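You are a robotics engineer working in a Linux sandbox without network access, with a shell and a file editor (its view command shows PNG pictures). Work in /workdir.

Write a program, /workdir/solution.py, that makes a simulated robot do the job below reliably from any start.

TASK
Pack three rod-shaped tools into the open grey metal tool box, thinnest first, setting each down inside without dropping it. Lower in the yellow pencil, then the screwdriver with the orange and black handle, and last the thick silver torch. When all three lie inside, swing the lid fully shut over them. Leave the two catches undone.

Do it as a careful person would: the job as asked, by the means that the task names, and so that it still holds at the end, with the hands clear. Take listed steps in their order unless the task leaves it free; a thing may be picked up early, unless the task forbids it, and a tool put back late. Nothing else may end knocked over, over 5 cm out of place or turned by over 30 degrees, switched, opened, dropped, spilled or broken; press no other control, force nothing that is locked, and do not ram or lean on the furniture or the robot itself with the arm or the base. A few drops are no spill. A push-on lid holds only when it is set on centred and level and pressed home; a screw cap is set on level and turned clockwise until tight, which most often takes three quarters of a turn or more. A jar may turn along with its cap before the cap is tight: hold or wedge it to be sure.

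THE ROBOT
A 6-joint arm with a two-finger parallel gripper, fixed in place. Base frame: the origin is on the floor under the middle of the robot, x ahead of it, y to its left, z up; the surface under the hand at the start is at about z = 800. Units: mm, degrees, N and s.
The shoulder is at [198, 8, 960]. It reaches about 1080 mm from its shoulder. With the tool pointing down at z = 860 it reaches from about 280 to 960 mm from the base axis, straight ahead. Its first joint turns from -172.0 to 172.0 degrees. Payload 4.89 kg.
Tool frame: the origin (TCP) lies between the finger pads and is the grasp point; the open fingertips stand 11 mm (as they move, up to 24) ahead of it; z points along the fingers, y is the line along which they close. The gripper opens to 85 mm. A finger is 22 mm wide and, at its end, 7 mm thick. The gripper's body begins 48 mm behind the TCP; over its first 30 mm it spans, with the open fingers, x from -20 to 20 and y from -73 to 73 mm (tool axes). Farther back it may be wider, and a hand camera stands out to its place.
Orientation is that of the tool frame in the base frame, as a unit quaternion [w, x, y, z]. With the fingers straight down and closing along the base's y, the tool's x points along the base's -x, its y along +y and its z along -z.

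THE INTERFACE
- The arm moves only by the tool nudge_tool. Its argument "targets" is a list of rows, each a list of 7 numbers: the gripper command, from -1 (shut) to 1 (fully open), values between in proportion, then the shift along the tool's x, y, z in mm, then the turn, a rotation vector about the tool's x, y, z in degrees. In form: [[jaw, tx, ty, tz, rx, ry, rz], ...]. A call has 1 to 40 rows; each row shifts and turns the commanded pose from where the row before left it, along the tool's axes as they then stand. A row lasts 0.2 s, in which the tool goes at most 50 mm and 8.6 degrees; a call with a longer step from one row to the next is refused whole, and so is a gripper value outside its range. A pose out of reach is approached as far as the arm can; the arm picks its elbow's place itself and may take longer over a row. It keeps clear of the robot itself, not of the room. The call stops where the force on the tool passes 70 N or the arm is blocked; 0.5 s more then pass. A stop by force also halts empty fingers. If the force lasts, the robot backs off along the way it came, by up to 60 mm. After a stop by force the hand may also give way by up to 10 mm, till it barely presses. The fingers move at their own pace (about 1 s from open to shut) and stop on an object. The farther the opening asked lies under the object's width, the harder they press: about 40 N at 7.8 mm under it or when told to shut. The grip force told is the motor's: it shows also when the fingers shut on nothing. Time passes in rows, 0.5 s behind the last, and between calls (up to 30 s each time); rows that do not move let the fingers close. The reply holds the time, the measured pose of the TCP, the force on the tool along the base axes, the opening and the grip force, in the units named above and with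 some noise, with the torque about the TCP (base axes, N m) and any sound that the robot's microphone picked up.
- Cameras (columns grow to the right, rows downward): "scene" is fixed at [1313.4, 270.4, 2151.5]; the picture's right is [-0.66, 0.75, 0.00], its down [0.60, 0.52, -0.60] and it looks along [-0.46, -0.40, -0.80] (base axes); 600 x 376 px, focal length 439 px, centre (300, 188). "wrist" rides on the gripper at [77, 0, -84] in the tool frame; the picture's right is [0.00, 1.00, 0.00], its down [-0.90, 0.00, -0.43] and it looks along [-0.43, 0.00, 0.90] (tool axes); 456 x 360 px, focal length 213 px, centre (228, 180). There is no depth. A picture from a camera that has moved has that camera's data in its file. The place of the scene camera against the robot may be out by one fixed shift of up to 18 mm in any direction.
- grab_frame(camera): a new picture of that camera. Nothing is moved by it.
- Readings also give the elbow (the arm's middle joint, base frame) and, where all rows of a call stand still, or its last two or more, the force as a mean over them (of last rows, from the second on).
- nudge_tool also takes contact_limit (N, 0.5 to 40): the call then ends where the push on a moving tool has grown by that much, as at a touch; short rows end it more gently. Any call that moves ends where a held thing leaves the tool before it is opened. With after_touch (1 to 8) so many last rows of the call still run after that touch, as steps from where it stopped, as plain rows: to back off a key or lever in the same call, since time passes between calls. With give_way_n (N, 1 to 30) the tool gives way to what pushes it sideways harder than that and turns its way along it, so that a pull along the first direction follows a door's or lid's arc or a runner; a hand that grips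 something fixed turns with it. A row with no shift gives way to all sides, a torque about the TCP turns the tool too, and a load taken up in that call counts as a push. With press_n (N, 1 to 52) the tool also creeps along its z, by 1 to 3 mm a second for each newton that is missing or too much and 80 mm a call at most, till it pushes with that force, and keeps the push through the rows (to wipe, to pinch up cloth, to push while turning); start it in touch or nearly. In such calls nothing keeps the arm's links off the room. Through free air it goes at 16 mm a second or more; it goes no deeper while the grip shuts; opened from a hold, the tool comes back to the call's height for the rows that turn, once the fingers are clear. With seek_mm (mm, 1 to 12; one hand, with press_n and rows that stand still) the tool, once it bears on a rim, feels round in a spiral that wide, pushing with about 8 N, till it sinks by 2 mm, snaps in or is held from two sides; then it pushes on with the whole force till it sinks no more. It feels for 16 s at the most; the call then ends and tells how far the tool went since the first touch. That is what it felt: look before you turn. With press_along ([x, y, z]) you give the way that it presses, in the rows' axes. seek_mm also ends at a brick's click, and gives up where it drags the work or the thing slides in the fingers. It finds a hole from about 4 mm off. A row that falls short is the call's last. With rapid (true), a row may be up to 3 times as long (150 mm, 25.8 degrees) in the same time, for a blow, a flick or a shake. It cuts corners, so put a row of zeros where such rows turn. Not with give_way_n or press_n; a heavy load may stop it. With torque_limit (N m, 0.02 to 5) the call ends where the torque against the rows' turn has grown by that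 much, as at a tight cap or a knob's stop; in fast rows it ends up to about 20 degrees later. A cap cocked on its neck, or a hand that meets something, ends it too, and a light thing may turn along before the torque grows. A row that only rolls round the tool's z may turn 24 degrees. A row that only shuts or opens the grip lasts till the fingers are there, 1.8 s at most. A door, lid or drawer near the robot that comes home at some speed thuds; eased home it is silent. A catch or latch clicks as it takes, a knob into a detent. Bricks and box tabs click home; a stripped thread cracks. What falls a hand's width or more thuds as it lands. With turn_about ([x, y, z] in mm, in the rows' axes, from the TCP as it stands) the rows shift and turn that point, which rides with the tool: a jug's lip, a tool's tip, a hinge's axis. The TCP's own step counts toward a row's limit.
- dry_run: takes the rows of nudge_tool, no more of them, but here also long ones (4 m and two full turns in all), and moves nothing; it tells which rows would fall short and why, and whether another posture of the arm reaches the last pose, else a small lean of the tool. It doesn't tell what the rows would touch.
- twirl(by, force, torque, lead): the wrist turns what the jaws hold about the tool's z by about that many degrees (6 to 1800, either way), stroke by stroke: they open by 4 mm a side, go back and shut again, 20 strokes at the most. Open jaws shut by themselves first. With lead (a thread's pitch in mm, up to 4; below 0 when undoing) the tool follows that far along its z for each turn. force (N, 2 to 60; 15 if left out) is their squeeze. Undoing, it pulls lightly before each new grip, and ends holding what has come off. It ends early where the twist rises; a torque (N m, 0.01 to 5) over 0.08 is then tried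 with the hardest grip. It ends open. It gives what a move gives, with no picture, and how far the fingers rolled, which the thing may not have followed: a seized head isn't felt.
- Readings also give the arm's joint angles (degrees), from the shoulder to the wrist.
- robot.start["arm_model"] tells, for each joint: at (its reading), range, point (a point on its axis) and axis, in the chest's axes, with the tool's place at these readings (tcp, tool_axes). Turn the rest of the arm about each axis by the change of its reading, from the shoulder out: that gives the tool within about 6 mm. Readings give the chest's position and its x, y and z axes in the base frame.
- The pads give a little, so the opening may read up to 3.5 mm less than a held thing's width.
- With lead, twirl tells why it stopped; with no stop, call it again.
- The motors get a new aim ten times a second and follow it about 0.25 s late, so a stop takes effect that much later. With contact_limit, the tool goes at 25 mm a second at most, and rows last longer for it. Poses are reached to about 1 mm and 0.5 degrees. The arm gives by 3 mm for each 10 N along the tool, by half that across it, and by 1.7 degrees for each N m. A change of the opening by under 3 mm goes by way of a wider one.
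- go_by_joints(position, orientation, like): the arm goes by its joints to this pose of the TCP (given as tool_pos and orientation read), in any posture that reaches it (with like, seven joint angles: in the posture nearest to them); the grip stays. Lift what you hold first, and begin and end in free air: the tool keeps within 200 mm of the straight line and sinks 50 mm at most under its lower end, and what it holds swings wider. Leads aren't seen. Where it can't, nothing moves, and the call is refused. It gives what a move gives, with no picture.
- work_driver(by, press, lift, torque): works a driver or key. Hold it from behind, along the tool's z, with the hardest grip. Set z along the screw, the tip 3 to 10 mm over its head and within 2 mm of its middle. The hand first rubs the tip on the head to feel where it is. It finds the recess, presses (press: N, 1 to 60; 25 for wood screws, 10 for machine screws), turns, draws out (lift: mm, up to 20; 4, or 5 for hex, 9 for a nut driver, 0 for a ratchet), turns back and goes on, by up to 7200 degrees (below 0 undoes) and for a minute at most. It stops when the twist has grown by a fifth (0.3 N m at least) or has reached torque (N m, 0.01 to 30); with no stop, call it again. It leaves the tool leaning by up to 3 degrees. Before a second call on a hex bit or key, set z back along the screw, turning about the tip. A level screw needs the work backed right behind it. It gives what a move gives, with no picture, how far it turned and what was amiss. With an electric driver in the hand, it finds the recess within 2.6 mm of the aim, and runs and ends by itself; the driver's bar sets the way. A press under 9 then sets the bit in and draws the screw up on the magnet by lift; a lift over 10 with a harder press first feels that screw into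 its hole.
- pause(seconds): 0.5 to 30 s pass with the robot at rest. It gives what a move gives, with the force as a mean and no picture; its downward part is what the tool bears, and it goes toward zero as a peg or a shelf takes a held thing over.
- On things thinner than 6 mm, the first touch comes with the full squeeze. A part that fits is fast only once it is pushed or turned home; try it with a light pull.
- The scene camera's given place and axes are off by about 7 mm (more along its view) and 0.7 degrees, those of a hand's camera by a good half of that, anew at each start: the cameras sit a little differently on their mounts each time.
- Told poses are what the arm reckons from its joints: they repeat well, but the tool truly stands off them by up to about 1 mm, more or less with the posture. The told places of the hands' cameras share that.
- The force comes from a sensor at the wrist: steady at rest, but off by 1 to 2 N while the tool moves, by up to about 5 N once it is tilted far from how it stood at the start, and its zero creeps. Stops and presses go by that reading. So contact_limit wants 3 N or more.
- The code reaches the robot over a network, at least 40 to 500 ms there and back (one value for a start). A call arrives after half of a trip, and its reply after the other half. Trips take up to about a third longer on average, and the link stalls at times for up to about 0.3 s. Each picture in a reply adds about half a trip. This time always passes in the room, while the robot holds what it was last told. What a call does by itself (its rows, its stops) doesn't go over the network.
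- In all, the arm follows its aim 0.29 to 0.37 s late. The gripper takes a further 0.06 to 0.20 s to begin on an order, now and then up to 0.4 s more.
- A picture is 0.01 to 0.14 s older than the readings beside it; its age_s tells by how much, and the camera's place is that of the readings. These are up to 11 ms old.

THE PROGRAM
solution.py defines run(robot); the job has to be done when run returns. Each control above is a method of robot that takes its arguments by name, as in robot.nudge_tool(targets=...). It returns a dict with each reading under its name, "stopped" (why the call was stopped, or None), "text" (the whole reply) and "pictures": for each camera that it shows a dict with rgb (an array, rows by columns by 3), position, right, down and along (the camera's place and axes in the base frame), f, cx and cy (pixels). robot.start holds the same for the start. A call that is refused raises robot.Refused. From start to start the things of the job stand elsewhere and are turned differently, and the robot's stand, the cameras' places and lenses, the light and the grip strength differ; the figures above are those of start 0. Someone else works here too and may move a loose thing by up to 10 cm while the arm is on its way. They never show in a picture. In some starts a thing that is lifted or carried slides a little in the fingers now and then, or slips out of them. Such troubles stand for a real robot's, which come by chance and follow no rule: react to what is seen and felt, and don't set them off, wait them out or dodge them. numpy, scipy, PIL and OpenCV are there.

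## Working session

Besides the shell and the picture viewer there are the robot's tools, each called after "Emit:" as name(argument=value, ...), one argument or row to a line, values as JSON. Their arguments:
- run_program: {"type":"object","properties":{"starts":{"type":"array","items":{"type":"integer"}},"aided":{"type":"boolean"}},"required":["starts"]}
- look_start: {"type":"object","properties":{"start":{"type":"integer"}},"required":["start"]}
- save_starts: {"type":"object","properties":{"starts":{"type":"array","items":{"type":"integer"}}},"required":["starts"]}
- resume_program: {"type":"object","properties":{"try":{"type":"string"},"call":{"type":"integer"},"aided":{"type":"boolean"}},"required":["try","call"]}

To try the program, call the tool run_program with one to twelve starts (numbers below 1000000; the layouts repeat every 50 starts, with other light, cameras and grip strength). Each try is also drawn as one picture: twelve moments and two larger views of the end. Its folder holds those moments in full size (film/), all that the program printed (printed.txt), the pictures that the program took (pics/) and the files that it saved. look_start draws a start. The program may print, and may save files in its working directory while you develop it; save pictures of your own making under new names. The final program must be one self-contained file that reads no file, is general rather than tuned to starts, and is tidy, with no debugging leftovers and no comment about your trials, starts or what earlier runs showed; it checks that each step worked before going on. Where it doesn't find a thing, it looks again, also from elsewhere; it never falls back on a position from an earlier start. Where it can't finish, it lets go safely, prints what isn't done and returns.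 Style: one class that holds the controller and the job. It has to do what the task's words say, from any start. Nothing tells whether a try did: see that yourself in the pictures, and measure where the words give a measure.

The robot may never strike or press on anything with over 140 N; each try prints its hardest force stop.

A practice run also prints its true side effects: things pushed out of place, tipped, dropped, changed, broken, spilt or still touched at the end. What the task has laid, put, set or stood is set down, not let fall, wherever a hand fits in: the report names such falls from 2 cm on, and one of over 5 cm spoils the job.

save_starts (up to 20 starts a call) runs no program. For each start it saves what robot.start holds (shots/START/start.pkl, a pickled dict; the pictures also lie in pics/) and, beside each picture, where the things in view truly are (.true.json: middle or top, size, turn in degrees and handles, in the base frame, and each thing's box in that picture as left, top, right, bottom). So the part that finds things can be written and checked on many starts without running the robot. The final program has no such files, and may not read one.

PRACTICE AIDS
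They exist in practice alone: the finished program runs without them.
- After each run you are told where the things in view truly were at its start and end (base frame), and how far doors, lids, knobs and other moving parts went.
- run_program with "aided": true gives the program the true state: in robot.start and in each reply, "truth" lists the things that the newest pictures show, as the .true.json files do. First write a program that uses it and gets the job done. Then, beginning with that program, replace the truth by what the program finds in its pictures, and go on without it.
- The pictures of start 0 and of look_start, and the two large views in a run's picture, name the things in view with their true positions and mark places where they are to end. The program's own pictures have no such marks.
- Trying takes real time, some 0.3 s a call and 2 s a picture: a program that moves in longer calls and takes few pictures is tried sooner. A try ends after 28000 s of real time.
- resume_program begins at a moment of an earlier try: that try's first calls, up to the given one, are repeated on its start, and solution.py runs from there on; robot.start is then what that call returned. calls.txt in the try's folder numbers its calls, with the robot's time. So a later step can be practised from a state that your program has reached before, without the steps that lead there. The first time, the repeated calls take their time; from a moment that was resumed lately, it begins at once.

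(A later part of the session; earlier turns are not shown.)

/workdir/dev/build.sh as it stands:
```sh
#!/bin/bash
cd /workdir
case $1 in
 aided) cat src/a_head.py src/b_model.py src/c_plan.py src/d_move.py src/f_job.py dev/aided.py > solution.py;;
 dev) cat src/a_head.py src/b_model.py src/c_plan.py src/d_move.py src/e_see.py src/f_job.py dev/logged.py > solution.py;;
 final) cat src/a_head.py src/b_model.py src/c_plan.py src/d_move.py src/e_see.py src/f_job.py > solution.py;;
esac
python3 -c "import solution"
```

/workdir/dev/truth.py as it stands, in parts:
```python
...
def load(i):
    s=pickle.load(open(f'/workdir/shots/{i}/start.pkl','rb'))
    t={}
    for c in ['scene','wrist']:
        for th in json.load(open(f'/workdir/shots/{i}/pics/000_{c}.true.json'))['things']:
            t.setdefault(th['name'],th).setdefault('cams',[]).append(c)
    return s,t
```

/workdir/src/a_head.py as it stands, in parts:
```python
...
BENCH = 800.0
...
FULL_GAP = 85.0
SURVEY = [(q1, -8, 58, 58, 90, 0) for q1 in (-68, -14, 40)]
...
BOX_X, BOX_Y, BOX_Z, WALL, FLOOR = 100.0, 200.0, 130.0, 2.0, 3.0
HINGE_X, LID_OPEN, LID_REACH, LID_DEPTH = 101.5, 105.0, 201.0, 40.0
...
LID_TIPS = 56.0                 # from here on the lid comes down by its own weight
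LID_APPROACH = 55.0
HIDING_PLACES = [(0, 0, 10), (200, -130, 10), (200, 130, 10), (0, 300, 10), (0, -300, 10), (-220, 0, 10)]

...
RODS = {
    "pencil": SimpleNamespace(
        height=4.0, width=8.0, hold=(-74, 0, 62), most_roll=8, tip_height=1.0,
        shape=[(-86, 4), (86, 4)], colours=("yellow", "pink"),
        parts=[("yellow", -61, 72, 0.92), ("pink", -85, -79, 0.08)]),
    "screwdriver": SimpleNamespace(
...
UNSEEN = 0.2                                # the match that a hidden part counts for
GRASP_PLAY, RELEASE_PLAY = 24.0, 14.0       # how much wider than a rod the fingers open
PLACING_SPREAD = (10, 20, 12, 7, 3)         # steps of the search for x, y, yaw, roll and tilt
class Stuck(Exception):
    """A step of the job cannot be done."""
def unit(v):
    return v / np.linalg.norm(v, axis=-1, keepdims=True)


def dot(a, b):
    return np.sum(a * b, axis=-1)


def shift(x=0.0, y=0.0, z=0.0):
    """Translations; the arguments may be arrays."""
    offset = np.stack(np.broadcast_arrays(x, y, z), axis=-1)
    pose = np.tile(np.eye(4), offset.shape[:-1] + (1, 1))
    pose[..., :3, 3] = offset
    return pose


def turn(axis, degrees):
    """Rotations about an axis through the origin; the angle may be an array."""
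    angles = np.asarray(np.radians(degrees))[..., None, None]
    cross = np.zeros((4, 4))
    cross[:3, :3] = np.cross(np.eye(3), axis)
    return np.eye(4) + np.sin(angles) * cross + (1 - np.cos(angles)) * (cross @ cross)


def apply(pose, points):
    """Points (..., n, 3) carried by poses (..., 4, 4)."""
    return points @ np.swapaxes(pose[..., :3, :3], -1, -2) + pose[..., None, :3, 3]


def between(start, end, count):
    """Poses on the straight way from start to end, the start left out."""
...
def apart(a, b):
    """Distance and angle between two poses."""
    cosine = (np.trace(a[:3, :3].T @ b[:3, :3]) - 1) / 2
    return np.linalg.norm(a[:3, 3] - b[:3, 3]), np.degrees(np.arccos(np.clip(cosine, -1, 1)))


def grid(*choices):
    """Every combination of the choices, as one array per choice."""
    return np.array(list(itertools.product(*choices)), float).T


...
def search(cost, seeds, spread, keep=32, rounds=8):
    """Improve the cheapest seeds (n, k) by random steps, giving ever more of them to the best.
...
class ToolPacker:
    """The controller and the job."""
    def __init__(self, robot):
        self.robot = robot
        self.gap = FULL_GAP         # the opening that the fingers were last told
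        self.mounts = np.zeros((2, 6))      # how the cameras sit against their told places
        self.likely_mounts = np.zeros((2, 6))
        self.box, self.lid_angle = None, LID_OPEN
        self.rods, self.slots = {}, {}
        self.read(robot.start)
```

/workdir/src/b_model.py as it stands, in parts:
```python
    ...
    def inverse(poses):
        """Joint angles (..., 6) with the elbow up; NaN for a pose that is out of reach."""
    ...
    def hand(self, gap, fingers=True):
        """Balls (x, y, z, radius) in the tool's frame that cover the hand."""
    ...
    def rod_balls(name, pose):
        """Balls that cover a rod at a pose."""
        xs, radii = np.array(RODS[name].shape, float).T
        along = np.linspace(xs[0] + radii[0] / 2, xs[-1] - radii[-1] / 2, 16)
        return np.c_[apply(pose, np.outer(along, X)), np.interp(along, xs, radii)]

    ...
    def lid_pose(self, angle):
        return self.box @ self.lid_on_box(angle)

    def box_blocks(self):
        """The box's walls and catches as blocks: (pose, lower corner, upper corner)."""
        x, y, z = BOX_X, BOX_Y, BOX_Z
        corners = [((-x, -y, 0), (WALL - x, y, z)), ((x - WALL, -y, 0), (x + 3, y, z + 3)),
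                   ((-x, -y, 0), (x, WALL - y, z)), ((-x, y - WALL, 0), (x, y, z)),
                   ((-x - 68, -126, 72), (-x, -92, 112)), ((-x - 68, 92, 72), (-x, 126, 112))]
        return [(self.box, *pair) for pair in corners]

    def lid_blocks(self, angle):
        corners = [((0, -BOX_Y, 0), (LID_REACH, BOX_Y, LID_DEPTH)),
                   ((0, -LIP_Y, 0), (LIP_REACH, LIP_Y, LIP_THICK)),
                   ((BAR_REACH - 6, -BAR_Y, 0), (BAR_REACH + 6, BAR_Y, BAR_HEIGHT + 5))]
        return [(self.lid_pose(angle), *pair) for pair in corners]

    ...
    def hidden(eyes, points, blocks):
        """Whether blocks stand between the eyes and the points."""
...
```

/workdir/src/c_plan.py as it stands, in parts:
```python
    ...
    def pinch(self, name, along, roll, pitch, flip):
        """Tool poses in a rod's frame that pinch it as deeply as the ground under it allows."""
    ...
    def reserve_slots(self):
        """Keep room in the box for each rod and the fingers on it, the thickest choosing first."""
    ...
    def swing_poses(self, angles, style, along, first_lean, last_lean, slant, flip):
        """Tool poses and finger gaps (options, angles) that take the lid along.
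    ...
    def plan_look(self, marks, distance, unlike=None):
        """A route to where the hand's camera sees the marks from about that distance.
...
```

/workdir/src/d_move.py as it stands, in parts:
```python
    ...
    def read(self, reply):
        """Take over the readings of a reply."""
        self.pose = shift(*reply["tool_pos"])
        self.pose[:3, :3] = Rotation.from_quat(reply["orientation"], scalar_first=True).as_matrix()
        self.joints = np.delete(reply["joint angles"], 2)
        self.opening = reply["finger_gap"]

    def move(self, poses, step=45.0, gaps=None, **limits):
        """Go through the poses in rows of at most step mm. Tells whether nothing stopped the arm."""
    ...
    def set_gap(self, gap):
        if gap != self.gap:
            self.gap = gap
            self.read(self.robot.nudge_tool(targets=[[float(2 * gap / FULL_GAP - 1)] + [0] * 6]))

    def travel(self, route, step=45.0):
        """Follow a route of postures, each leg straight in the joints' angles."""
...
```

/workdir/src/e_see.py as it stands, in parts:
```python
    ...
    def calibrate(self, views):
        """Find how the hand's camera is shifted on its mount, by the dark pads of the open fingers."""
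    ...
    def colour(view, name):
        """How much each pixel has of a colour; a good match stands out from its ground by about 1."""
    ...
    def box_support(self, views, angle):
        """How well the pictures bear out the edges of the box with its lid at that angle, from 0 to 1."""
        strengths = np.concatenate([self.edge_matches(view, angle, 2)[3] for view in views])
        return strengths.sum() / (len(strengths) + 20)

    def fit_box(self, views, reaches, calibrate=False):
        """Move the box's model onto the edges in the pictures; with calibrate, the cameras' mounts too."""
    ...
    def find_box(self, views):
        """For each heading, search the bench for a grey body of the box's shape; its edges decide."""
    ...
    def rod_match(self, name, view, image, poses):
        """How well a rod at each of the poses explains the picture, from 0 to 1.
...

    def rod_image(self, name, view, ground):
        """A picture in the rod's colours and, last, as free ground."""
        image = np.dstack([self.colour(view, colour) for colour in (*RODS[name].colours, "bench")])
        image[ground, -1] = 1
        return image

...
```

View /workdir/dev/v.png

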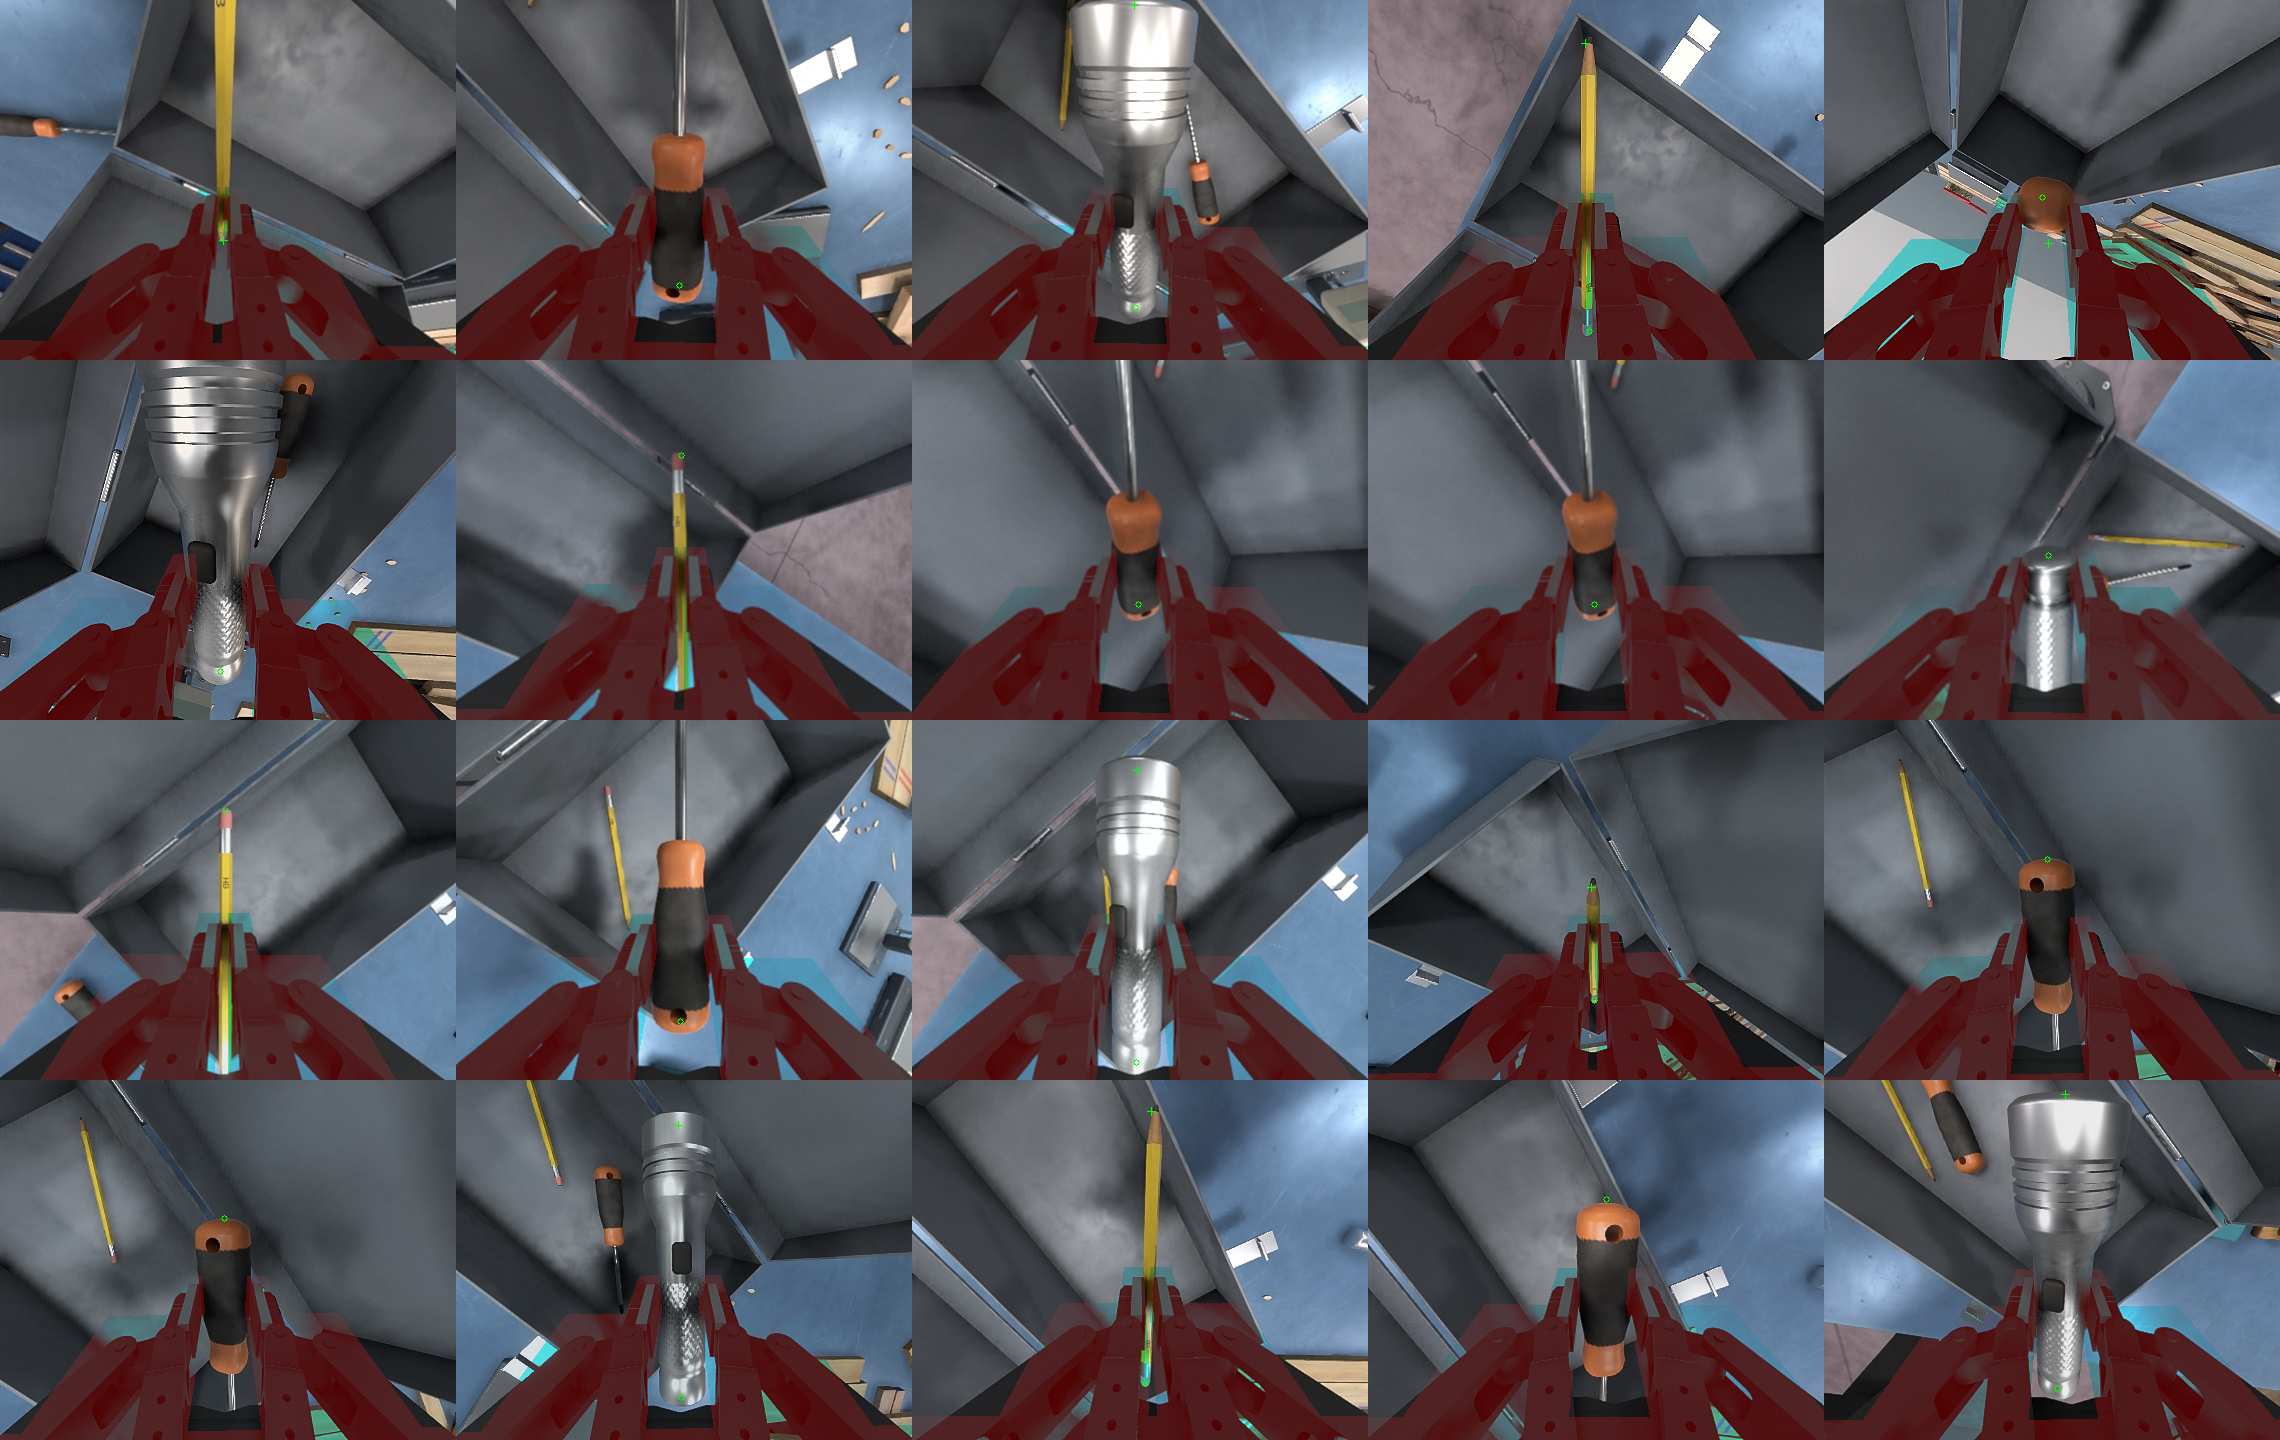

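```bash
cd /workdir; python3 - <<'E'
s=open('src/e_see.py').read()
s=s[:s.index("    def rod_image(")]+'''    def rod_image(self, name, view):
        """A picture in the rod's colours and, last, as free ground; NaN where the box would hide the rod.

        Also gives the spot on the bench that each pixel looks at.
        """
        camera = self.camera(view)
        rows, columns = np.indices(view.logs.shape[:2])
        rays = np.dstack([(np.dstack([columns, rows]) - view.centre) / view.f, np.ones(rows.shape)]) @ camera[:3, :3].T
        spots = camera[:3, 3] + rays * ((BENCH + RODS[name].height - camera[2, 3]) / np.minimum(rays[..., 2:], -0.01))
        image = np.dstack([self.colour(view, colour) for colour in (*RODS[name].colours, "bench")])
        image[self.in_box(spots), -1] = 1
        image[self.hidden(camera[:3, 3], spots, self.box_blocks() + self.lid_blocks(self.lid_angle))] = np.nan
        return image, spots

    def in_box(self, points):
        return np.all(abs((points - self.box[:3, 3]) @ self.box[:3, :2]) < (BOX_X, BOX_Y), axis=-1)

    def lying(self, name, x, y, yaw):
        """The poses of a rod that lies at (x, y, yaw), on the bench or on the box's floor."""
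        pose = shift(x, y, BENCH + RODS[name].height) @ turn(Z, yaw)
        return shift(0, 0, FLOOR * self.in_box(pose[..., :3, 3])) @ pose

    @staticmethod
    def offset(a, b):
        """How far the ends of a rod at poses a lie from those of one at b."""
        return np.linalg.norm(apply(a - b, np.outer((-80, 80), X)), axis=-1).max(axis=-1)

    def find_rod(self, name, view, expected=None):
        """The likeliest pose of a rod in a picture, and its match. An expected pose gets a head start."""
        image, spots = self.rod_image(name, view)
        main = np.nan_to_num(image[..., 0], nan=np.nanmedian(image[..., 0]))
        size = 2 * int(2.5 * RODS[name].width * view.f / (view.told[2, 3] - BENCH)) + 7
        odds = np.clip(cv2.morphologyEx(main, cv2.MORPH_TOPHAT, np.ones((size, size))) - 0.2, 1e-6, 1).astype(float)
        odds *= (0.02 + cv2.blur(np.nan_to_num(image[..., -1]), (size, size))) ** 2
        odds *= 1e-9 + (abs(np.hypot(spots[..., 0], spots[..., 1]) - 700) < 500)
        random = np.random.default_rng(0)
        spots = random.choice(spots.reshape(-1, 3), 12000, p=odds.ravel() / odds.sum())
        yaw = random.uniform(0, 360, len(spots))
        _, first, last, _ = RODS[name].parts[0]
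        seeds = np.c_[(shift(*spots.T) @ turn(Z, yaw) @ shift(-(first + last) / 2))[:, :2, 3], yaw]
        if expected is not None:
            place = *expected[:2, 3], np.degrees(np.arctan2(expected[1, 0], expected[0, 0]))
            seeds[:2000] = place + random.normal(0, 1, (2000, 3)) * np.linspace(0, (15, 15, 8), 2000)

        def cost(*place):
            poses = self.lying(name, *place)
            doubt = 0 if expected is None else 0.18 * np.tanh(self.offset(poses, expected) / 30)
            return doubt - self.rod_match(name, view, image, poses)

        pose = self.lying(name, *search(cost, seeds, (8, 8, 4), keep=48, rounds=12)[0][0])
        return SimpleNamespace(pose=pose, match=self.rod_match(name, view, image, pose[None])[0])
'''
open('src/e_see.py','w').write(s)

open('src/f_job.py','w').write('''
    # ------------------------------------------------------------------ looking around

    def view_from(self, route):
        """A list with a picture from the end of a route; empty if the arm did not get there."""
        if not route or not self.travel(route):
            return []
        self.set_gap(FULL_GAP)
        return [self.snap("wrist")]

    def survey(self):
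        """Pictures of the whole bench, from the hand held high and from the fixed camera."""
        views = [self.snap("scene")]
        for posture in SURVEY if self.joints[0] < SURVEY[1][0] else SURVEY[::-1]:
            views += self.view_from(self.route(np.array(posture, float), self.hand(self.gap)))
        return views + [self.snap("scene")]

    def views_of_box(self):
        """Pictures of the box from two sides."""
        marks = np.vstack([apply(self.box, grid((-BOX_X, BOX_X), (-BOX_Y, BOX_Y), (BOX_Z + 4,)).T),
                           apply(self.lid_pose(self.lid_angle), grid((LID_REACH,), (-BOX_Y, BOX_Y), (0,)).T)])
        marks[:, 2] = np.maximum(marks[:, 2], BENCH + BOX_Z + (self.lid_angle < LID_TIPS) * (LID_DEPTH + 4))
        return self.view_from(self.plan_look(marks, 380)) + self.view_from(self.plan_look(marks, 380, self.pose))

    def seek_box(self):
        """Find the box anywhere on the bench and calibrate the cameras on it. Returns the pictures."""
        views = []
        for _ in range(3):
            views = views[-2:] + self.survey()
            self.calibrate([view for view in views if view.on_hand])
            self.find_box(views)
            close = self.views_of_box()
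            views += close
            self.fit_box(views, (8, 5, 3, 2, 2), calibrate=True)
            if close and self.box_support(close, self.lid_angle) > BOX_SEEN:
                return views
        raise Stuck("the tool box was not found")

    def check_box(self):
        """Measure the box and its lid anew, in case they have moved. Returns the pictures."""
        views = self.views_of_box()
        if views:
            box, angle = self.box, self.lid_angle
            for reaches in ((3, 2), (14, 10, 7, 4, 2, 2)):
                self.lid_angle = max(LID_ANGLES, key=lambda a: self.box_support(views, a) + 0.03 * (a == angle))
                self.fit_box(views, reaches)
                if self.box_support(views, self.lid_angle) > BOX_SEEN:
                    return views
            self.box, self.lid_angle = box, angle
        return self.seek_box()

    def sightings(self, name, views):
        """Different places where a rod may lie in the pictures, the likeliest first."""
        found = sorted((self.find_rod(name, view) for view in views), key=lambda seen: -seen.match)
        places = [seen.pose[:3, 3] for seen in found]
        return [seen.pose for i, seen in enumerate(found) if seen.match > ROD_GLIMPSED
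                and all(np.linalg.norm(places[i] - place) > 80 for place in places[:i])]

    def locate(self, name):
        """Find a rod by a close look: where it was last seen, or else wherever it may be."""
        def guesses():
            if name in self.rods:
                yield self.rods[name]
            yield from self.sightings(name, self.survey())
            yield from (self.box @ shift(x, y, 10) @ turn(Z, 90) for x, y in HIDING_PLACES)

        best = None
        for guess in guesses():
            for unlike in (False, True):
                marks = apply(guess, np.array([(-95, 0, 0), (-45, 0, 0), (0, 30, 0), (0, -30, 0), (45, 0, 0), (95, 0, 0)]))
                views = self.view_from(self.plan_look(marks, 270, self.pose if unlike else None))
                seen = views and self.find_rod(name, views[0])
                if not seen or seen.match < ROD_GLIMPSED:
                    break
                if seen.match > ROD_SEEN and np.linalg.norm((seen.pose - guess)[:3, 3]) < 110:
                    self.rods[name] = seen.pose
                    return
                guess, best = seen.pose, seen if best is None or seen.match > best.match else best
        if best is None:
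            raise Stuck(f"the {name} was not found")
        self.rods[name] = best.pose

    # ------------------------------------------------------------------ the job

    def is_inside(self, name):
        return self.in_box(self.rods[name][:3, 3])

    def holds(self):
        return self.gap == 0 and self.opening > 3

    def pick_up(self, name, pick, careful):
        """Grip a rod and lift it, if it still lies where it was seen. Tells whether it is held."""
        spec = RODS[name]
        self.set_gap(min(self.gap, spec.width + GRASP_PLAY))
        if not self.travel(pick.route):
            return False
        self.set_gap(spec.width + GRASP_PLAY)
        pick.hover, pick.pose = self.pose, self.rods[name] @ self.pinch(name, *pick.grip)
        if careful and not self.still_there(name):
            return False
        self.move([pick.pose], step=12, contact_limit=10)
        if apart(self.pose, pick.pose)[0] < 4 and (not careful or self.still_there(name)):
            if spec.height < 5:
                self.move([shift(0, 0, -4) @ pick.pose], step=1, contact_limit=4)
                self.move([shift(0, 0, 1) @ self.pose])
            self.set_gap(0.0)
            if 0.5 * spec.width < self.opening < spec.width + 8:
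                self.load = name, pick
                self.move([between(pick.pose, pick.hover, 4)[0]], step=8)
            if self.load and self.holds() and self.move([pick.hover], step=20):
                return True
            self.let_go()
            self.set_gap(spec.width + GRASP_PLAY)
        self.move([pick.hover], step=20)
        return False

    def still_there(self, name):
        seen = self.find_rod(name, self.snap("wrist"), self.rods[name])
        return seen.match > ROD_LOST and self.offset(seen.pose, self.rods[name]) < 12

    def set_down(self, name, pose, hover, short):
        """Lower the held rod until it bears on the ground, let go and draw back.

        It is not let go if something stops it more than short before the pose. Tells whether it was.
        """
        way = unit(pose[:3, 3] - self.pose[:3, 3])
        self.move([pose, shift(0, 0, -3) @ pose], step=12, contact_limit=5 if RODS[name].height < 5 else 10)
        arrived = dot(pose[:3, 3] - self.pose[:3, 3], way) < short
        if arrived:
            self.move([shift(0, 0, 2.0) @ self.pose])
            self.set_gap(RODS[name].width + RELEASE_PLAY)
            self.load = None
        self.move([hover], step=15)
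        return arrived

    def let_go(self):
        """Put a rod that is still in the fingers back where it was taken from."""
        if self.load and self.holds():
            name, pick = self.load
            if apart(self.pose, pick.pose)[0] > apart(pick.hover, pick.pose)[0]:
                rod = self.rod_balls(name, np.linalg.inv(self.pinch(name, *pick.grip)))
                route = self.route(self.inverse(pick.hover), np.vstack([self.hand(self.opening), rod]))
                if not route or not self.travel(route, step=35):
                    return
            self.set_down(name, pick.pose, pick.hover, np.inf)
        self.load = None

    def lay_in(self, name, pick, short):
        """Carry the held rod over the box and set it down inside. Tells whether that was done."""
        placing = self.plan_placing(name, pick)
        if placing and self.travel(placing.route, step=35) and self.holds():
            if self.set_down(name, placing.pose, placing.hover, short):
                self.rods[name] = placing.rod
                return True
        if not self.holds():
            self.rods[name] = self.lying(name, *self.pose[:2, 3], 0)
        self.let_go()
        return False

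    def pack(self, name):
        """Get one rod into the box and see that it lies there."""
        self.slots.pop(name, None)
        tried = []
        for attempt in range(8):
            self.locate(name)
            if self.is_inside(name):
                return
            pick = self.plan_pick(name)
            if pick is None:
                raise Stuck(f"the {name} is out of reach")
            unmoved = any(self.offset(self.rods[name], pose) < 8 for pose in tried)
            tried.append(self.rods[name])
            if self.pick_up(name, pick, careful=not unmoved):
                laid = self.lay_in(name, pick, short=12 + 4 * attempt)
                if self.load:
                    break
                for view in self.check_box()[-2:]:
                    seen = self.find_rod(name, view, self.rods[name])
                    if laid and seen.match > ROD_GLIMPSED and self.in_box(seen.pose[:3, 3]):
                        self.rods[name] = seen.pose
                        return
        raise Stuck(f"the {name} could not be laid in the box")

    def swing_lid(self):
        """Take the lid along its arc and ease it home."""
        angles = np.r_[np.arange(self.lid_angle, 10, -2.5), np.arange(10, 4, -1), np.arange(4, -0.6, -0.5)]
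        for _, style, option, *_ in self.lid_swings()[:12]:
            poses, gaps = (v[0] for v in self.swing_poses(angles, style, *option))
            wide = gaps[0] if style == "fork" else gaps[0] + 20
            route = self.route(self.inverse(poses[0] @ shift(0, 0, -LID_APPROACH)), self.hand(max(wide, self.gap)))
            if route:
                break
        else:
            raise Stuck("the lid is out of reach")
        if not self.travel(route):
            return
        self.set_gap(wide)
        if self.move([poses[0]], step=10, contact_limit=8):
            if style != "fork":
                gaps = gaps - 5 * (np.ones_like(gaps) if style == "bar" else angles >= LID_TIPS)
                self.set_gap(gaps[0])
            reached = 0
            for _ in range(3):
                if reached < len(poses) - 1:
                    self.move(poses[reached + 1:], gaps=gaps[reached + 1:], contact_limit=25)
                    reached = np.argmin([apart(self.pose, pose)[0] for pose in poses])
            if angles[reached] < 2 and style != "bar":
                self.move([shift(0, 0, -4) @ poses[-1]], step=2, contact_limit=8)
            self.lid_angle = angles[reached] if angles[reached] > LID_TIPS else 0
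        self.set_gap(max(self.gap, wide))
        self.move([self.pose @ shift(0, 0, -LID_APPROACH)], step=12)

    def shut_lid(self):
        for _ in range(4):
            if self.lid_angle > LID_TIPS:
                self.swing_lid()
            self.check_box()
            if self.lid_angle == 0:
                return
        raise Stuck("the lid did not shut")

    def do_job(self):
        steps = [f"{name} into the box" for name in RODS] + ["shut the lid"]
        try:
            views = self.seek_box()
            for name in RODS:
                self.rods.update((name, pose) for pose in self.sightings(name, views)[:1])
            self.reserve_slots()
            for name in RODS:
                self.pack(name)
                steps.pop(0)
            self.shut_lid()
            print("The three tools lie in the box and its lid is shut.")
        except (Stuck, self.robot.Refused) as trouble:
            print(f"Stopped: {trouble}. Not done: {', '.join(steps)}.")
            self.let_go()


def run(robot):
    ToolPacker(robot).do_job()
''')
s=open('src/a_head.py').read()
s=s.replace("HIDING_PLACES = [(0, 0, 10), (200, -130, 10), (200, 130, 10), (0, 300, 10), (0, -300, 10), (-220, 0, 10)]",
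"LID_ANGLES = (0, 4, 8, 15, 25, *range(60, 106, 3))\nBOX_SEEN = 0.45                 # the support of its edges from which on it counts as measured\nHIDING_PLACES = [(0, 0), (200, -130), (200, 130), (0, 300), (0, -300), (-220, 0)]")
s=s.replace("GRASP_PLAY,","ROD_SEEN, ROD_GLIMPSED, ROD_LOST = 0.58, 0.36, 0.2      # grades of a match\nGRASP_PLAY,",1)
s=s.replace("        self.rods, self.slots = {}, {}\n","        self.rods, self.slots = {}, {}\n        self.load = None            # the held rod's name and how it was picked\n")
open('src/a_head.py','w').write(s)
E
cat > dev/logged.py <<'E'


import pickle, time, sys
class Logged:
    def __init__(s, robot):
        s.r = robot; s.start = robot.start; s.Refused = robot.Refused; s.t = 0; s.n = 0
    def nudge_tool(s, **kw):
        o = s.r.nudge_tool(**kw); s.t = o['time_s']; s.n += 1; s.last = o
        extra = [l for l in o['text'].split('\n') if 'heard' in l]
        who = next(f for f in (sys._getframe(k).f_code.co_name for k in (2, 3, 4)) if f not in ('move', 'travel'))
        s.log(f"  #{s.n} {who} rows{len(kw['targets'])} lim{kw.get('contact_limit')} -> {np.round(o['tool_pos'],1)} F{np.round(o['force'],1)} gap{o['finger_gap']} {(o['stopped'] or '')[:60]} {extra or ''}",
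              bool(extra or (o['stopped'] and 'changed by' not in o['stopped'])))
        return o
    def grab_frame(s, **kw):
        s.n += 1; s.frame = s.r.grab_frame(**kw); return s.frame
    def log(s, text, loud=False):
        open('log.txt', 'a').write(f'{s.t:6.1f} {text}\n')
        if loud: print(f'{s.t:.0f} {text}'[:200])

NAMES = {'pencil': 'pencil', 'screwdriver': 'cross screwdriver', 'torch': 'torch'}
class Watched(ToolPacker):
    shots = []; doing = None; truth = {}
    def snap(s, camera):
        v = super().snap(camera); o = s.robot.frame
        s.truth = v.truth = {t['name']: t for t in o.get('truth', [])}; v.k = len(s.shots)
        tag = '/'.join(sys._getframe(k).f_code.co_name for k in (2, 1))
        s.shots.append(dict(pic=o['pictures'][camera], truth=v.truth, camera=camera, tool=s.pose, joints=s.joints, gap=s.gap, opening=s.opening, tag=tag, doing=s.doing, box=s.box, mounts=s.mounts.copy(), lid=s.lid_angle, rods=dict(s.rods)))
        return v
    def pack(s, name):
        s.doing = name; super().pack(name); s.doing = None
    def boxlog(s, what, views):
        e = ''
        if 'tool box lid' in s.truth:
            L = s.truth['tool box lid']; a = np.degrees(np.arctan2(L['axis'][1], L['axis'][0])) - 90
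            a += 0.5 * ((s.truth['tool box']['yaw'] - a + 90) % 180 - 90)
            d = np.linalg.inv(shift(*s.truth['tool box']['centre'][:2], BENCH) @ turn(Z, a)) @ s.box
            e = f"err {d[:2,3].round(1)} {np.degrees(np.arctan2(d[1,0],d[0,0])):.1f} true lid {L['now']}"
        s.robot.log(f'{what} {s.box[:2,3].round(1)} lid {s.lid_angle} support {s.box_support(views[-2:], s.lid_angle):.2f} {e}'); return views
    def seek_box(s): return s.boxlog('seek_box', super().seek_box())
    def check_box(s): return s.boxlog('check_box', super().check_box())
    def find_rod(s, name, view, expected=None):
        f = super().find_rod(name, view, expected); t = view.truth.get(NAMES[name]); e = ''
        if t: e = f"err {s.offset(f.pose, shift(*t['centre'][:2], f.pose[2,3]) @ turn(Z, t['yaw'])):.0f} z{t['centre'][2]:.0f}"
        s.robot.log(f"find {name} shot{view.k} {sys._getframe(1).f_code.co_name} m{f.match:.2f} {f.pose[:2,3].round()} " + ('' if expected is None else f'off {s.offset(f.pose, expected):.0f} ') + e); return f
    def plan_pick(s, name):
        p = super().plan_pick(name)
        s.robot.log(f'pick {name} ' + (f'{p.grip.round()} {p.place.round()} c{p.cost:.0f}' if p else 'none')); return p
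    def pick_up(s, name, *a, **k):
        ok = super().pick_up(name, *a, **k)
        if not ok: s.robot.log(f'PICK FAILED {name}', True)
        return ok
    def lay_in(s, name, *a, **k):
        ok = super().lay_in(name, *a, **k)
        if not ok: s.robot.log(f'LAY FAILED {name}', True)
        return ok
    def set_down(s, name, pose, hover, short):
        s.snap('wrist'); t = s.truth.get(NAMES[name])
        if t:
            ex = s.pose @ np.linalg.inv(s.pinch(name, *s.load[1].grip)); d = (np.array(t['centre']) - ex[:3,3]) @ ex[:3,:3]
            s.robot.log(f"inhand {name} err {d.round()} yaw {(t['yaw'] - np.degrees(np.arctan2(ex[1,0], ex[0,0])) + 90) % 180 - 90:.0f}", np.linalg.norm(d) > 8)
        return super().set_down(name, pose, hover, short)
    def plan_placing(s, name, pick):
        p = super().plan_placing(name, pick)
        s.robot.log(f'place ' + (f'{p.place.round()} {p.pose[:3,3].round(1)} settle{p.settle:.0f} c{p.cost:.0f}' if p else 'none')); return p
    def lid_swings(s):
        w = super().lid_swings()
        s.robot.log(f'swing {w[0][1]} {w[0][2][:,0]}' if w else 'no swing'); return w

def run(robot):
    t0 = time.time()
    try:
        Watched(Logged(robot)).do_job()
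    finally:
        pickle.dump(Watched.shots, open('shots.pkl', 'wb')); print(f'real {time.time()-t0:.0f}s')
E
dev/build.sh dev; OMP_NUM_THREADS=1 timeout 550 python3 dev/plan_test.py
```

```text
 0 | 0,0,3 r99> 3,-116,141,0,0 L0 r22 s99 | -47,0,0 r99> 30,27,64,0,0 L0 r22 s18 | -10,0,0 r99> 3,112,220,0,0 L0 r22 s25 13s
 1 | 0,0,7 r66> -31,103,239,-5,0 L0 r19 s99 | -47,0,0 r80> 24,86,62,0,0 L0 r22 s41 | -10,0,0 r99> -3,-110,42,0,0 L0 r22 s56 15s
 2 | -7,0,12 r33> -14,-122,138,0,0 L0 r16 s99 | -45,0,-1 r26> 24,-85,299,8,0 L0 r22 s18 | -10,0,0 r99> -2,106,313,10,0 L0 r22 s51 16s
 3 | -7,0,28 r49> 10,82,123,0,0 L0 r15 s99 | -58,-14,47 r53> 10,-66,293,-17,0 L0 r11 s46 | -8,24,28 r94> 0,55,300,-7,0 L0 r18 s4 13s
 4 | 1,0,-10 r22> 10,118,47,-3,0 L0 r13 s99 | -47,0,-26 r60> 0,86,128,0,0 L0 r22 s5 | -9,0,0 r99> 2,-112,139,0,0 L0 r22 s96 15s
 5 | 60,6,-33 r13> 51,94,253,5,0 L0 r19 s99 | -45,2,0 r23> -18,69,245,8,0 L0 r21 s29 | -10,0,2 r22> -1,-88,43,0,0 L0 r22 s33 18s
 6 | -1,0,0 r99> -16,36,126,0,0 L0 r25 s99 | -45,0,0 r79> 10,-96,309,0,0 L0 r22 s41 | -10,0,0 r99> -2,111,319,0,0 L0 r22 s31 16s
 7 | 0,0,12 r99> 0,-17,128,-7,0 L0 r21 s99 | -49,-2,-16 r22> -3,90,122,-14,0 L0 r21 s35 | -10,0,0 r99> 2,-111,139,0,0 L0 r22 s38 17s
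 8 | 51,0,-25 r60> 26,-89,252,26,-19 L28 r6 s99 | -87,-22,7 r20> -37,-86,121,-17,11 L20 r5 s-8 | -67,27,10 r99> 6,-79,96,-26,13 L19 r5 s-14 14s
 9 | -22,0,0 r99> -27,-99,119,0,0 L0 r21 s99 | -47,0,13 r99> 13,-78,286,0,0 L0 r22 s21 | -9,0,0 r99> -1,111,319,0,0 L0 r22 s43 13s
10 | 0,0,7 r26> 22,105,126,-7,0 L0 r21 s99 | -48,0,0 r37> -29,84,116,0,0 L0 r22 s34 | -9,0,0 r25> 4,-112,139,0,0 L0 r22 s51 19s
11 | 5,0,28 r27> 17,-37,37,-7,0 L0 r10 s99 | -47,18,19 r69> -10,113,136,-19,0 L0 r14 s23 | -8,3,21 r22> 9,-115,220,14,0 L0 r13 s37 15s
12 | 1,0,8 r64> -1,-118,214,0,0 L0 r22 s99 | FAILg | -10,0,0 r99> 4,111,220,0,0 L0 r22 s78 16s
13 | -1,0,11 r99> -13,113,42,4,0 L0 r18 s99 | -48,0,-10 r90> 25,80,61,-4,0 L0 r22 s18 | -10,0,0 r99> 4,-112,139,0,0 L0 r22 s40 18s
14 | -1,0,0 r98> -17,42,310,0,0 L0 r22 s99 | -87,-29,-39 r22> 31,-93,294,-10,0 L0 r13 s8 | -10,0,1 r99> 0,110,317,0,0 L0 r22 s34 16s
15 | 43,0,26 r27> 46,24,109,-3,0 L0 r20 s99 | -48,0,1 r81> 14,-38,306,0,0 L0 r22 s32 | -10,0,-1 r42> -10,-99,125,0,0 L0 r22 s18 18s
16 | 0,0,9 r99> 11,-112,224,9,0 L0 r22 s99 | -48,0,0 r99> -29,-75,244,1,0 L0 r22 s19 | -10,0,0 r99> 0,108,223,0,0 L0 r23 s40 12s
17 | 16,0,0 r99> -1,109,32,1,0 L0 r22 s99 | -47,23,0 r60> 16,48,54,0,0 L0 r23 s18 | -10,0,0 r99> -3,-112,40,0,0 L0 r22 s51 13s
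18 | -13,0,17 r25> -6,-119,139,0,0 L0 r20 s99 | -47,0,0 r99> 17,-73,304,0,0 L0 r23 s19 | -10,0,0 r99> -2,111,319,0,0 L0 r22 s65 18s
19 | 2,0,0 r23> 13,21,313,0,0 L0 r22 s99 | -48,0,0 r89> 16,-92,305,0,0 L0 r22 s45 | 4,0,4 r45> 19,90,120,-1,0 L0 r22 s20 18s
20 | -6,0,22 r21> 20,-132,218,15,4 L6 r6 s99 | -24,-28,-26 r20> 15,-48,235,26,-3 L7 r5 s34 | -6,-18,25 r99> 20,-112,52,-21,5 L8 r11 s-3 14s
21 | 24,-4,29 r18> -4,115,46,0,0 L0 r17 s99 | -48,0,10 r23> 22,81,58,0,0 L0 r22 s17 | -10,0,2 r26> -6,-103,317,0,0 L0 r22 s41 16s
22 | 1,0,-9 r21> -21,-48,52,-6,0 L0 r22 s99 | -47,0,0 r97> 12,95,51,0,0 L0 r22 s41 | -7,0,4 r89> 15,-91,238,2,0 L0 r22 s30 19s
23 | 61,7,-45 r11> 63,-45,102,-11,-1 L2 r12 s99 | -25,0,-28 r55> 4,-79,122,0,0 L0 r22 s20 | -9,0,12 r22> 2,112,220,0,0 L0 r22 s39 18s
24 | 0,0,1 r99> 7,-116,319,0,0 L0 r22 s99 | -47,0,0 r99> 30,34,63,0,0 L0 r22 s19 | -8,0,0 r99> -4,90,60,0,0 L0 r22 s28 13s
25 | -1,0,1 r98> -6,-106,38,-5,0 L0 r22 s90 | -62,0,0 r55> -26,39,109,-1,0 L0 r22 s17 | -9,0,0 r99> 16,96,300,0,0 L0 r22 s30 12s
26 | -53,0,-16 r77> 34,50,64,-8,0 L0 r22 s99 | -46,0,-23 r65> -11,81,240,7,0 L0 r18 s31 | -9,0,0 r99> 2,-111,139,0,0 L0 r23 s36 15s
27 | 0,0,2 r34> -5,116,322,2,0 L0 r22 s99 | -48,0,0 r26> -25,-40,240,1,0 L0 r22 s24 | -6,22,29 r21> 11,-77,50,0,0 L0 r17 s20 20s
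28 | 0,0,8 r21> -13,-36,228,-1,0 L0 r22 s99 | -48,1,1 r74> 13,94,53,0,0 L0 r22 s40 | -9,-1,-15 r83> 4,-98,55,-16,0 L0 r22 s22 18s
29 | 0,0,8 r60> 32,106,302,7,0 L0 r17 s99 | -47,0,-19 r22> -19,87,119,0,0 L0 r22 s37 | -9,0,0 r99> 2,-110,137,0,0 L0 r22 s63 17s
30 | 0,0,20 r20> 6,122,217,-6,0 L0 r21 s99 | -48,0,0 r99> 8,68,49,2,0 L0 r22 s18 | -10,0,0 r68> -2,-110,42,0,0 L0 r23 s77 16s
31 | 0,0,14 r99> 5,119,38,-4,0 L0 r19 s99 | -22,0,22 r99> -5,36,225,2,0 L0 r21 s29 | -6,0,7 r99> 0,-104,221,0,0 L0 r22 s84 16s
32 | 0,0,7 r93> 0,-116,35,0,0 L0 r23 s99 | -47,0,0 r87> -14,-60,233,0,0 L0 r22 s18 | -9,0,0 r99> 4,111,221,0,0 L0 r22 s60 15s
33 | 8,0,9 r30> -4,125,323,7,0 L0 r18 s99 | -46,0,20 r25> -15,64,125,-3,0 L0 r22 s19 | -9,0,0 r99> 3,-112,139,0,0 L0 r22 s62 15s
34 | -29,0,5 r22> 5,26,47,0,0 L0 r25 s99 | -46,0,0 r83> -16,-91,236,0,0 L0 r22 s31 | -10,0,0 r99> 4,111,221,0,0 L0 r22 s38 12s
35 | 0,0,0 r99> 6,-120,321,-1,0 L0 r20 s99 | -48,0,0 r54> 29,27,63,0,0 L0 r22 s18 | -10,0,0 r99> 2,110,221,0,0 L0 r23 s26 12s
36 | 0,0,0 r99> -17,-33,51,0,0 L0 r24 s99 | -47,0,0 r99> 14,-82,53,0,0 L0 r22 s38 | -9,0,0 r99> 3,112,220,0,0 L0 r22 s59 12s
37 | 0,0,1 r99> -15,-105,50,-7,0 L0 r18 s99 | -47,-27,10 r99> -16,-37,235,0,0 L0 r23 s28 | -10,0,7 r99> 0,98,226,0,0 L0 r22 s35 12s
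38 | 37,0,-26 r58> 13,-91,154,-9,-9 L14 r6 s99 | -85,17,8 r99> -27,27,121,-25,8 L14 r11 s20 | -6,22,20 r99> 12,-134,144,-13,4 L6 r5 s4 13s
39 | -2,0,16 r28> 6,118,219,0,0 L0 r22 s99 | -67,0,3 r31> 32,-26,294,8,0 L0 r22 s18 | -10,0,0 r99> 2,-112,139,0,0 L0 r22 s26 14s
40 | 49,0,11 r22> 43,-28,109,-6,0 L0 r22 s99 | -48,0,0 r76> 13,-94,306,0,0 L0 r22 s33 | -9,0,0 r74> 3,111,220,0,0 L0 r22 s32 17s
41 | -1,0,18 r22> 3,3,48,0,0 L0 r25 s99 | -46,0,-3 r85> 6,101,47,0,0 L0 r22 s45 | -10,0,0 r82> -2,-110,41,0,0 L0 r22 s53 16s
42 | 0,0,10 r83> 4,120,140,-7,0 L0 r20 s99 | -48,0,8 r50> -19,72,122,-10,0 L0 r22 s18 | -9,0,1 r99> 0,-96,307,0,0 L0 r22 s48 17s
43 | 0,8,7 r14> 2,-115,220,1,0 L0 r23 s99 | -47,0,0 r99> -30,31,115,0,0 L0 r22 s22 | -9,0,-4 r23> 0,102,308,0,0 L0 r22 s29 17s
44 | -8,0,1 r99> -3,115,222,-1,0 L0 r22 s99 | -47,0,0 r99> 15,70,55,0,0 L0 r24 s19 | -10,0,0 r99> -3,-110,41,0,0 L0 r23 s63 14s
45 | 0,0,1 r99> 2,-115,221,6,0 L0 r22 s99 | -48,0,0 r99> -21,-67,238,0,0 L0 r22 s18 | -10,0,0 r99> 2,111,221,0,0 L0 r23 s53 13s
46 | 5,0,7 r58> 24,102,124,-5,0 L0 r22 s99 | -47,-3,0 r22> -29,85,116,0,0 L0 r22 s38 | -9,0,0 r99> 2,-112,139,0,0 L0 r22 s53 17s
47 | 0,0,5 r99> -2,121,143,-5,0 L0 r22 s99 | -47,0,0 r90> -26,58,118,-4,0 L0 r22 s18 | -9,0,0 r27> 2,-111,140,0,0 L0 r22 s39 18s
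48 | -11,0,29 r22> 19,-57,308,0,0 L0 r22 s99 | -47,0,-3 r99> -10,97,129,0,0 L0 r22 s55 | -10,0,0 r99> -16,-97,121,0,0 L0 r22 s20 20s
49 | -63,0,9 r23> 13,-70,91,-26,12 L18 r5 s99 | -60,27,-26 r46> -28,66,258,4,6 L12 r11 s42 | -20,-31,26 r90> 16,-117,42,-15,8 L13 r6 s-3 15s
```

```bash
cd /workdir; ls; ls src dev runs | head -80; wc -l src/*; cat dev/build.sh
```

```text
dev
pics
runs
shots
solution.py
src
start0
dev:
aided.py
ba.py
base.py
box_show.py
box_test.py
box_test2.py
build.sh
cast.py
collect.py
exp1.py
exp2.py
exp3.py
explore.py
explore2.py
explore3.py
fing.py
fing2.py
fing3.py
geo.py
grip_test.py
handpic.py
lid_test.py
logged.py
mont.py
o1.py
o2.py
o3.py
plan_test.py
rod_res.pkl
rod_show.py
rod_test.py
scene_0.png
scene_18.png
scene_27.png
scene_36.png
scene_9.png
see.py
stats.pkl
stats.py
t1.py
t2.py
tri.py
truth.py
v.png
view.py
wrist_0.png
wrist_12.png
wrist_24.png
wrist_36.png

runs:
004_start6
005_start6
006_start10
007_start34
008_start6
009_start6
010_start14
010_start20
010_start3
010_start38
010_start5
010_start9
011_start20
012_start50
012_start51
012_start52
012_start54
012_start57
012_start58
012_start60
012_start61
012_start62
012_start63
012_start65
012_start66

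src:
a_head.py
  163 src/a_head.py
  163 src/b_model.py
  264 src/c_plan.py
   45 src/d_move.py
  246 src/e_see.py
  240 src/f_job.py
 1121 total
#!/bin/bash
cd /workdir
case $1 in
 aided) cat src/a_head.py src/b_model.py src/c_plan.py src/d_move.py src/f_job.py dev/aided.py > solution.py;;
 dev) cat src/a_head.py src/b_model.py src/c_plan.py src/d_move.py src/e_see.py src/f_job.py dev/logged.py > solution.py;;
 final) cat src/a_head.py src/b_model.py src/c_plan.py src/d_move.py src/e_see.py src/f_job.py > solution.py;;
esac
python3 -c "import solution"
```

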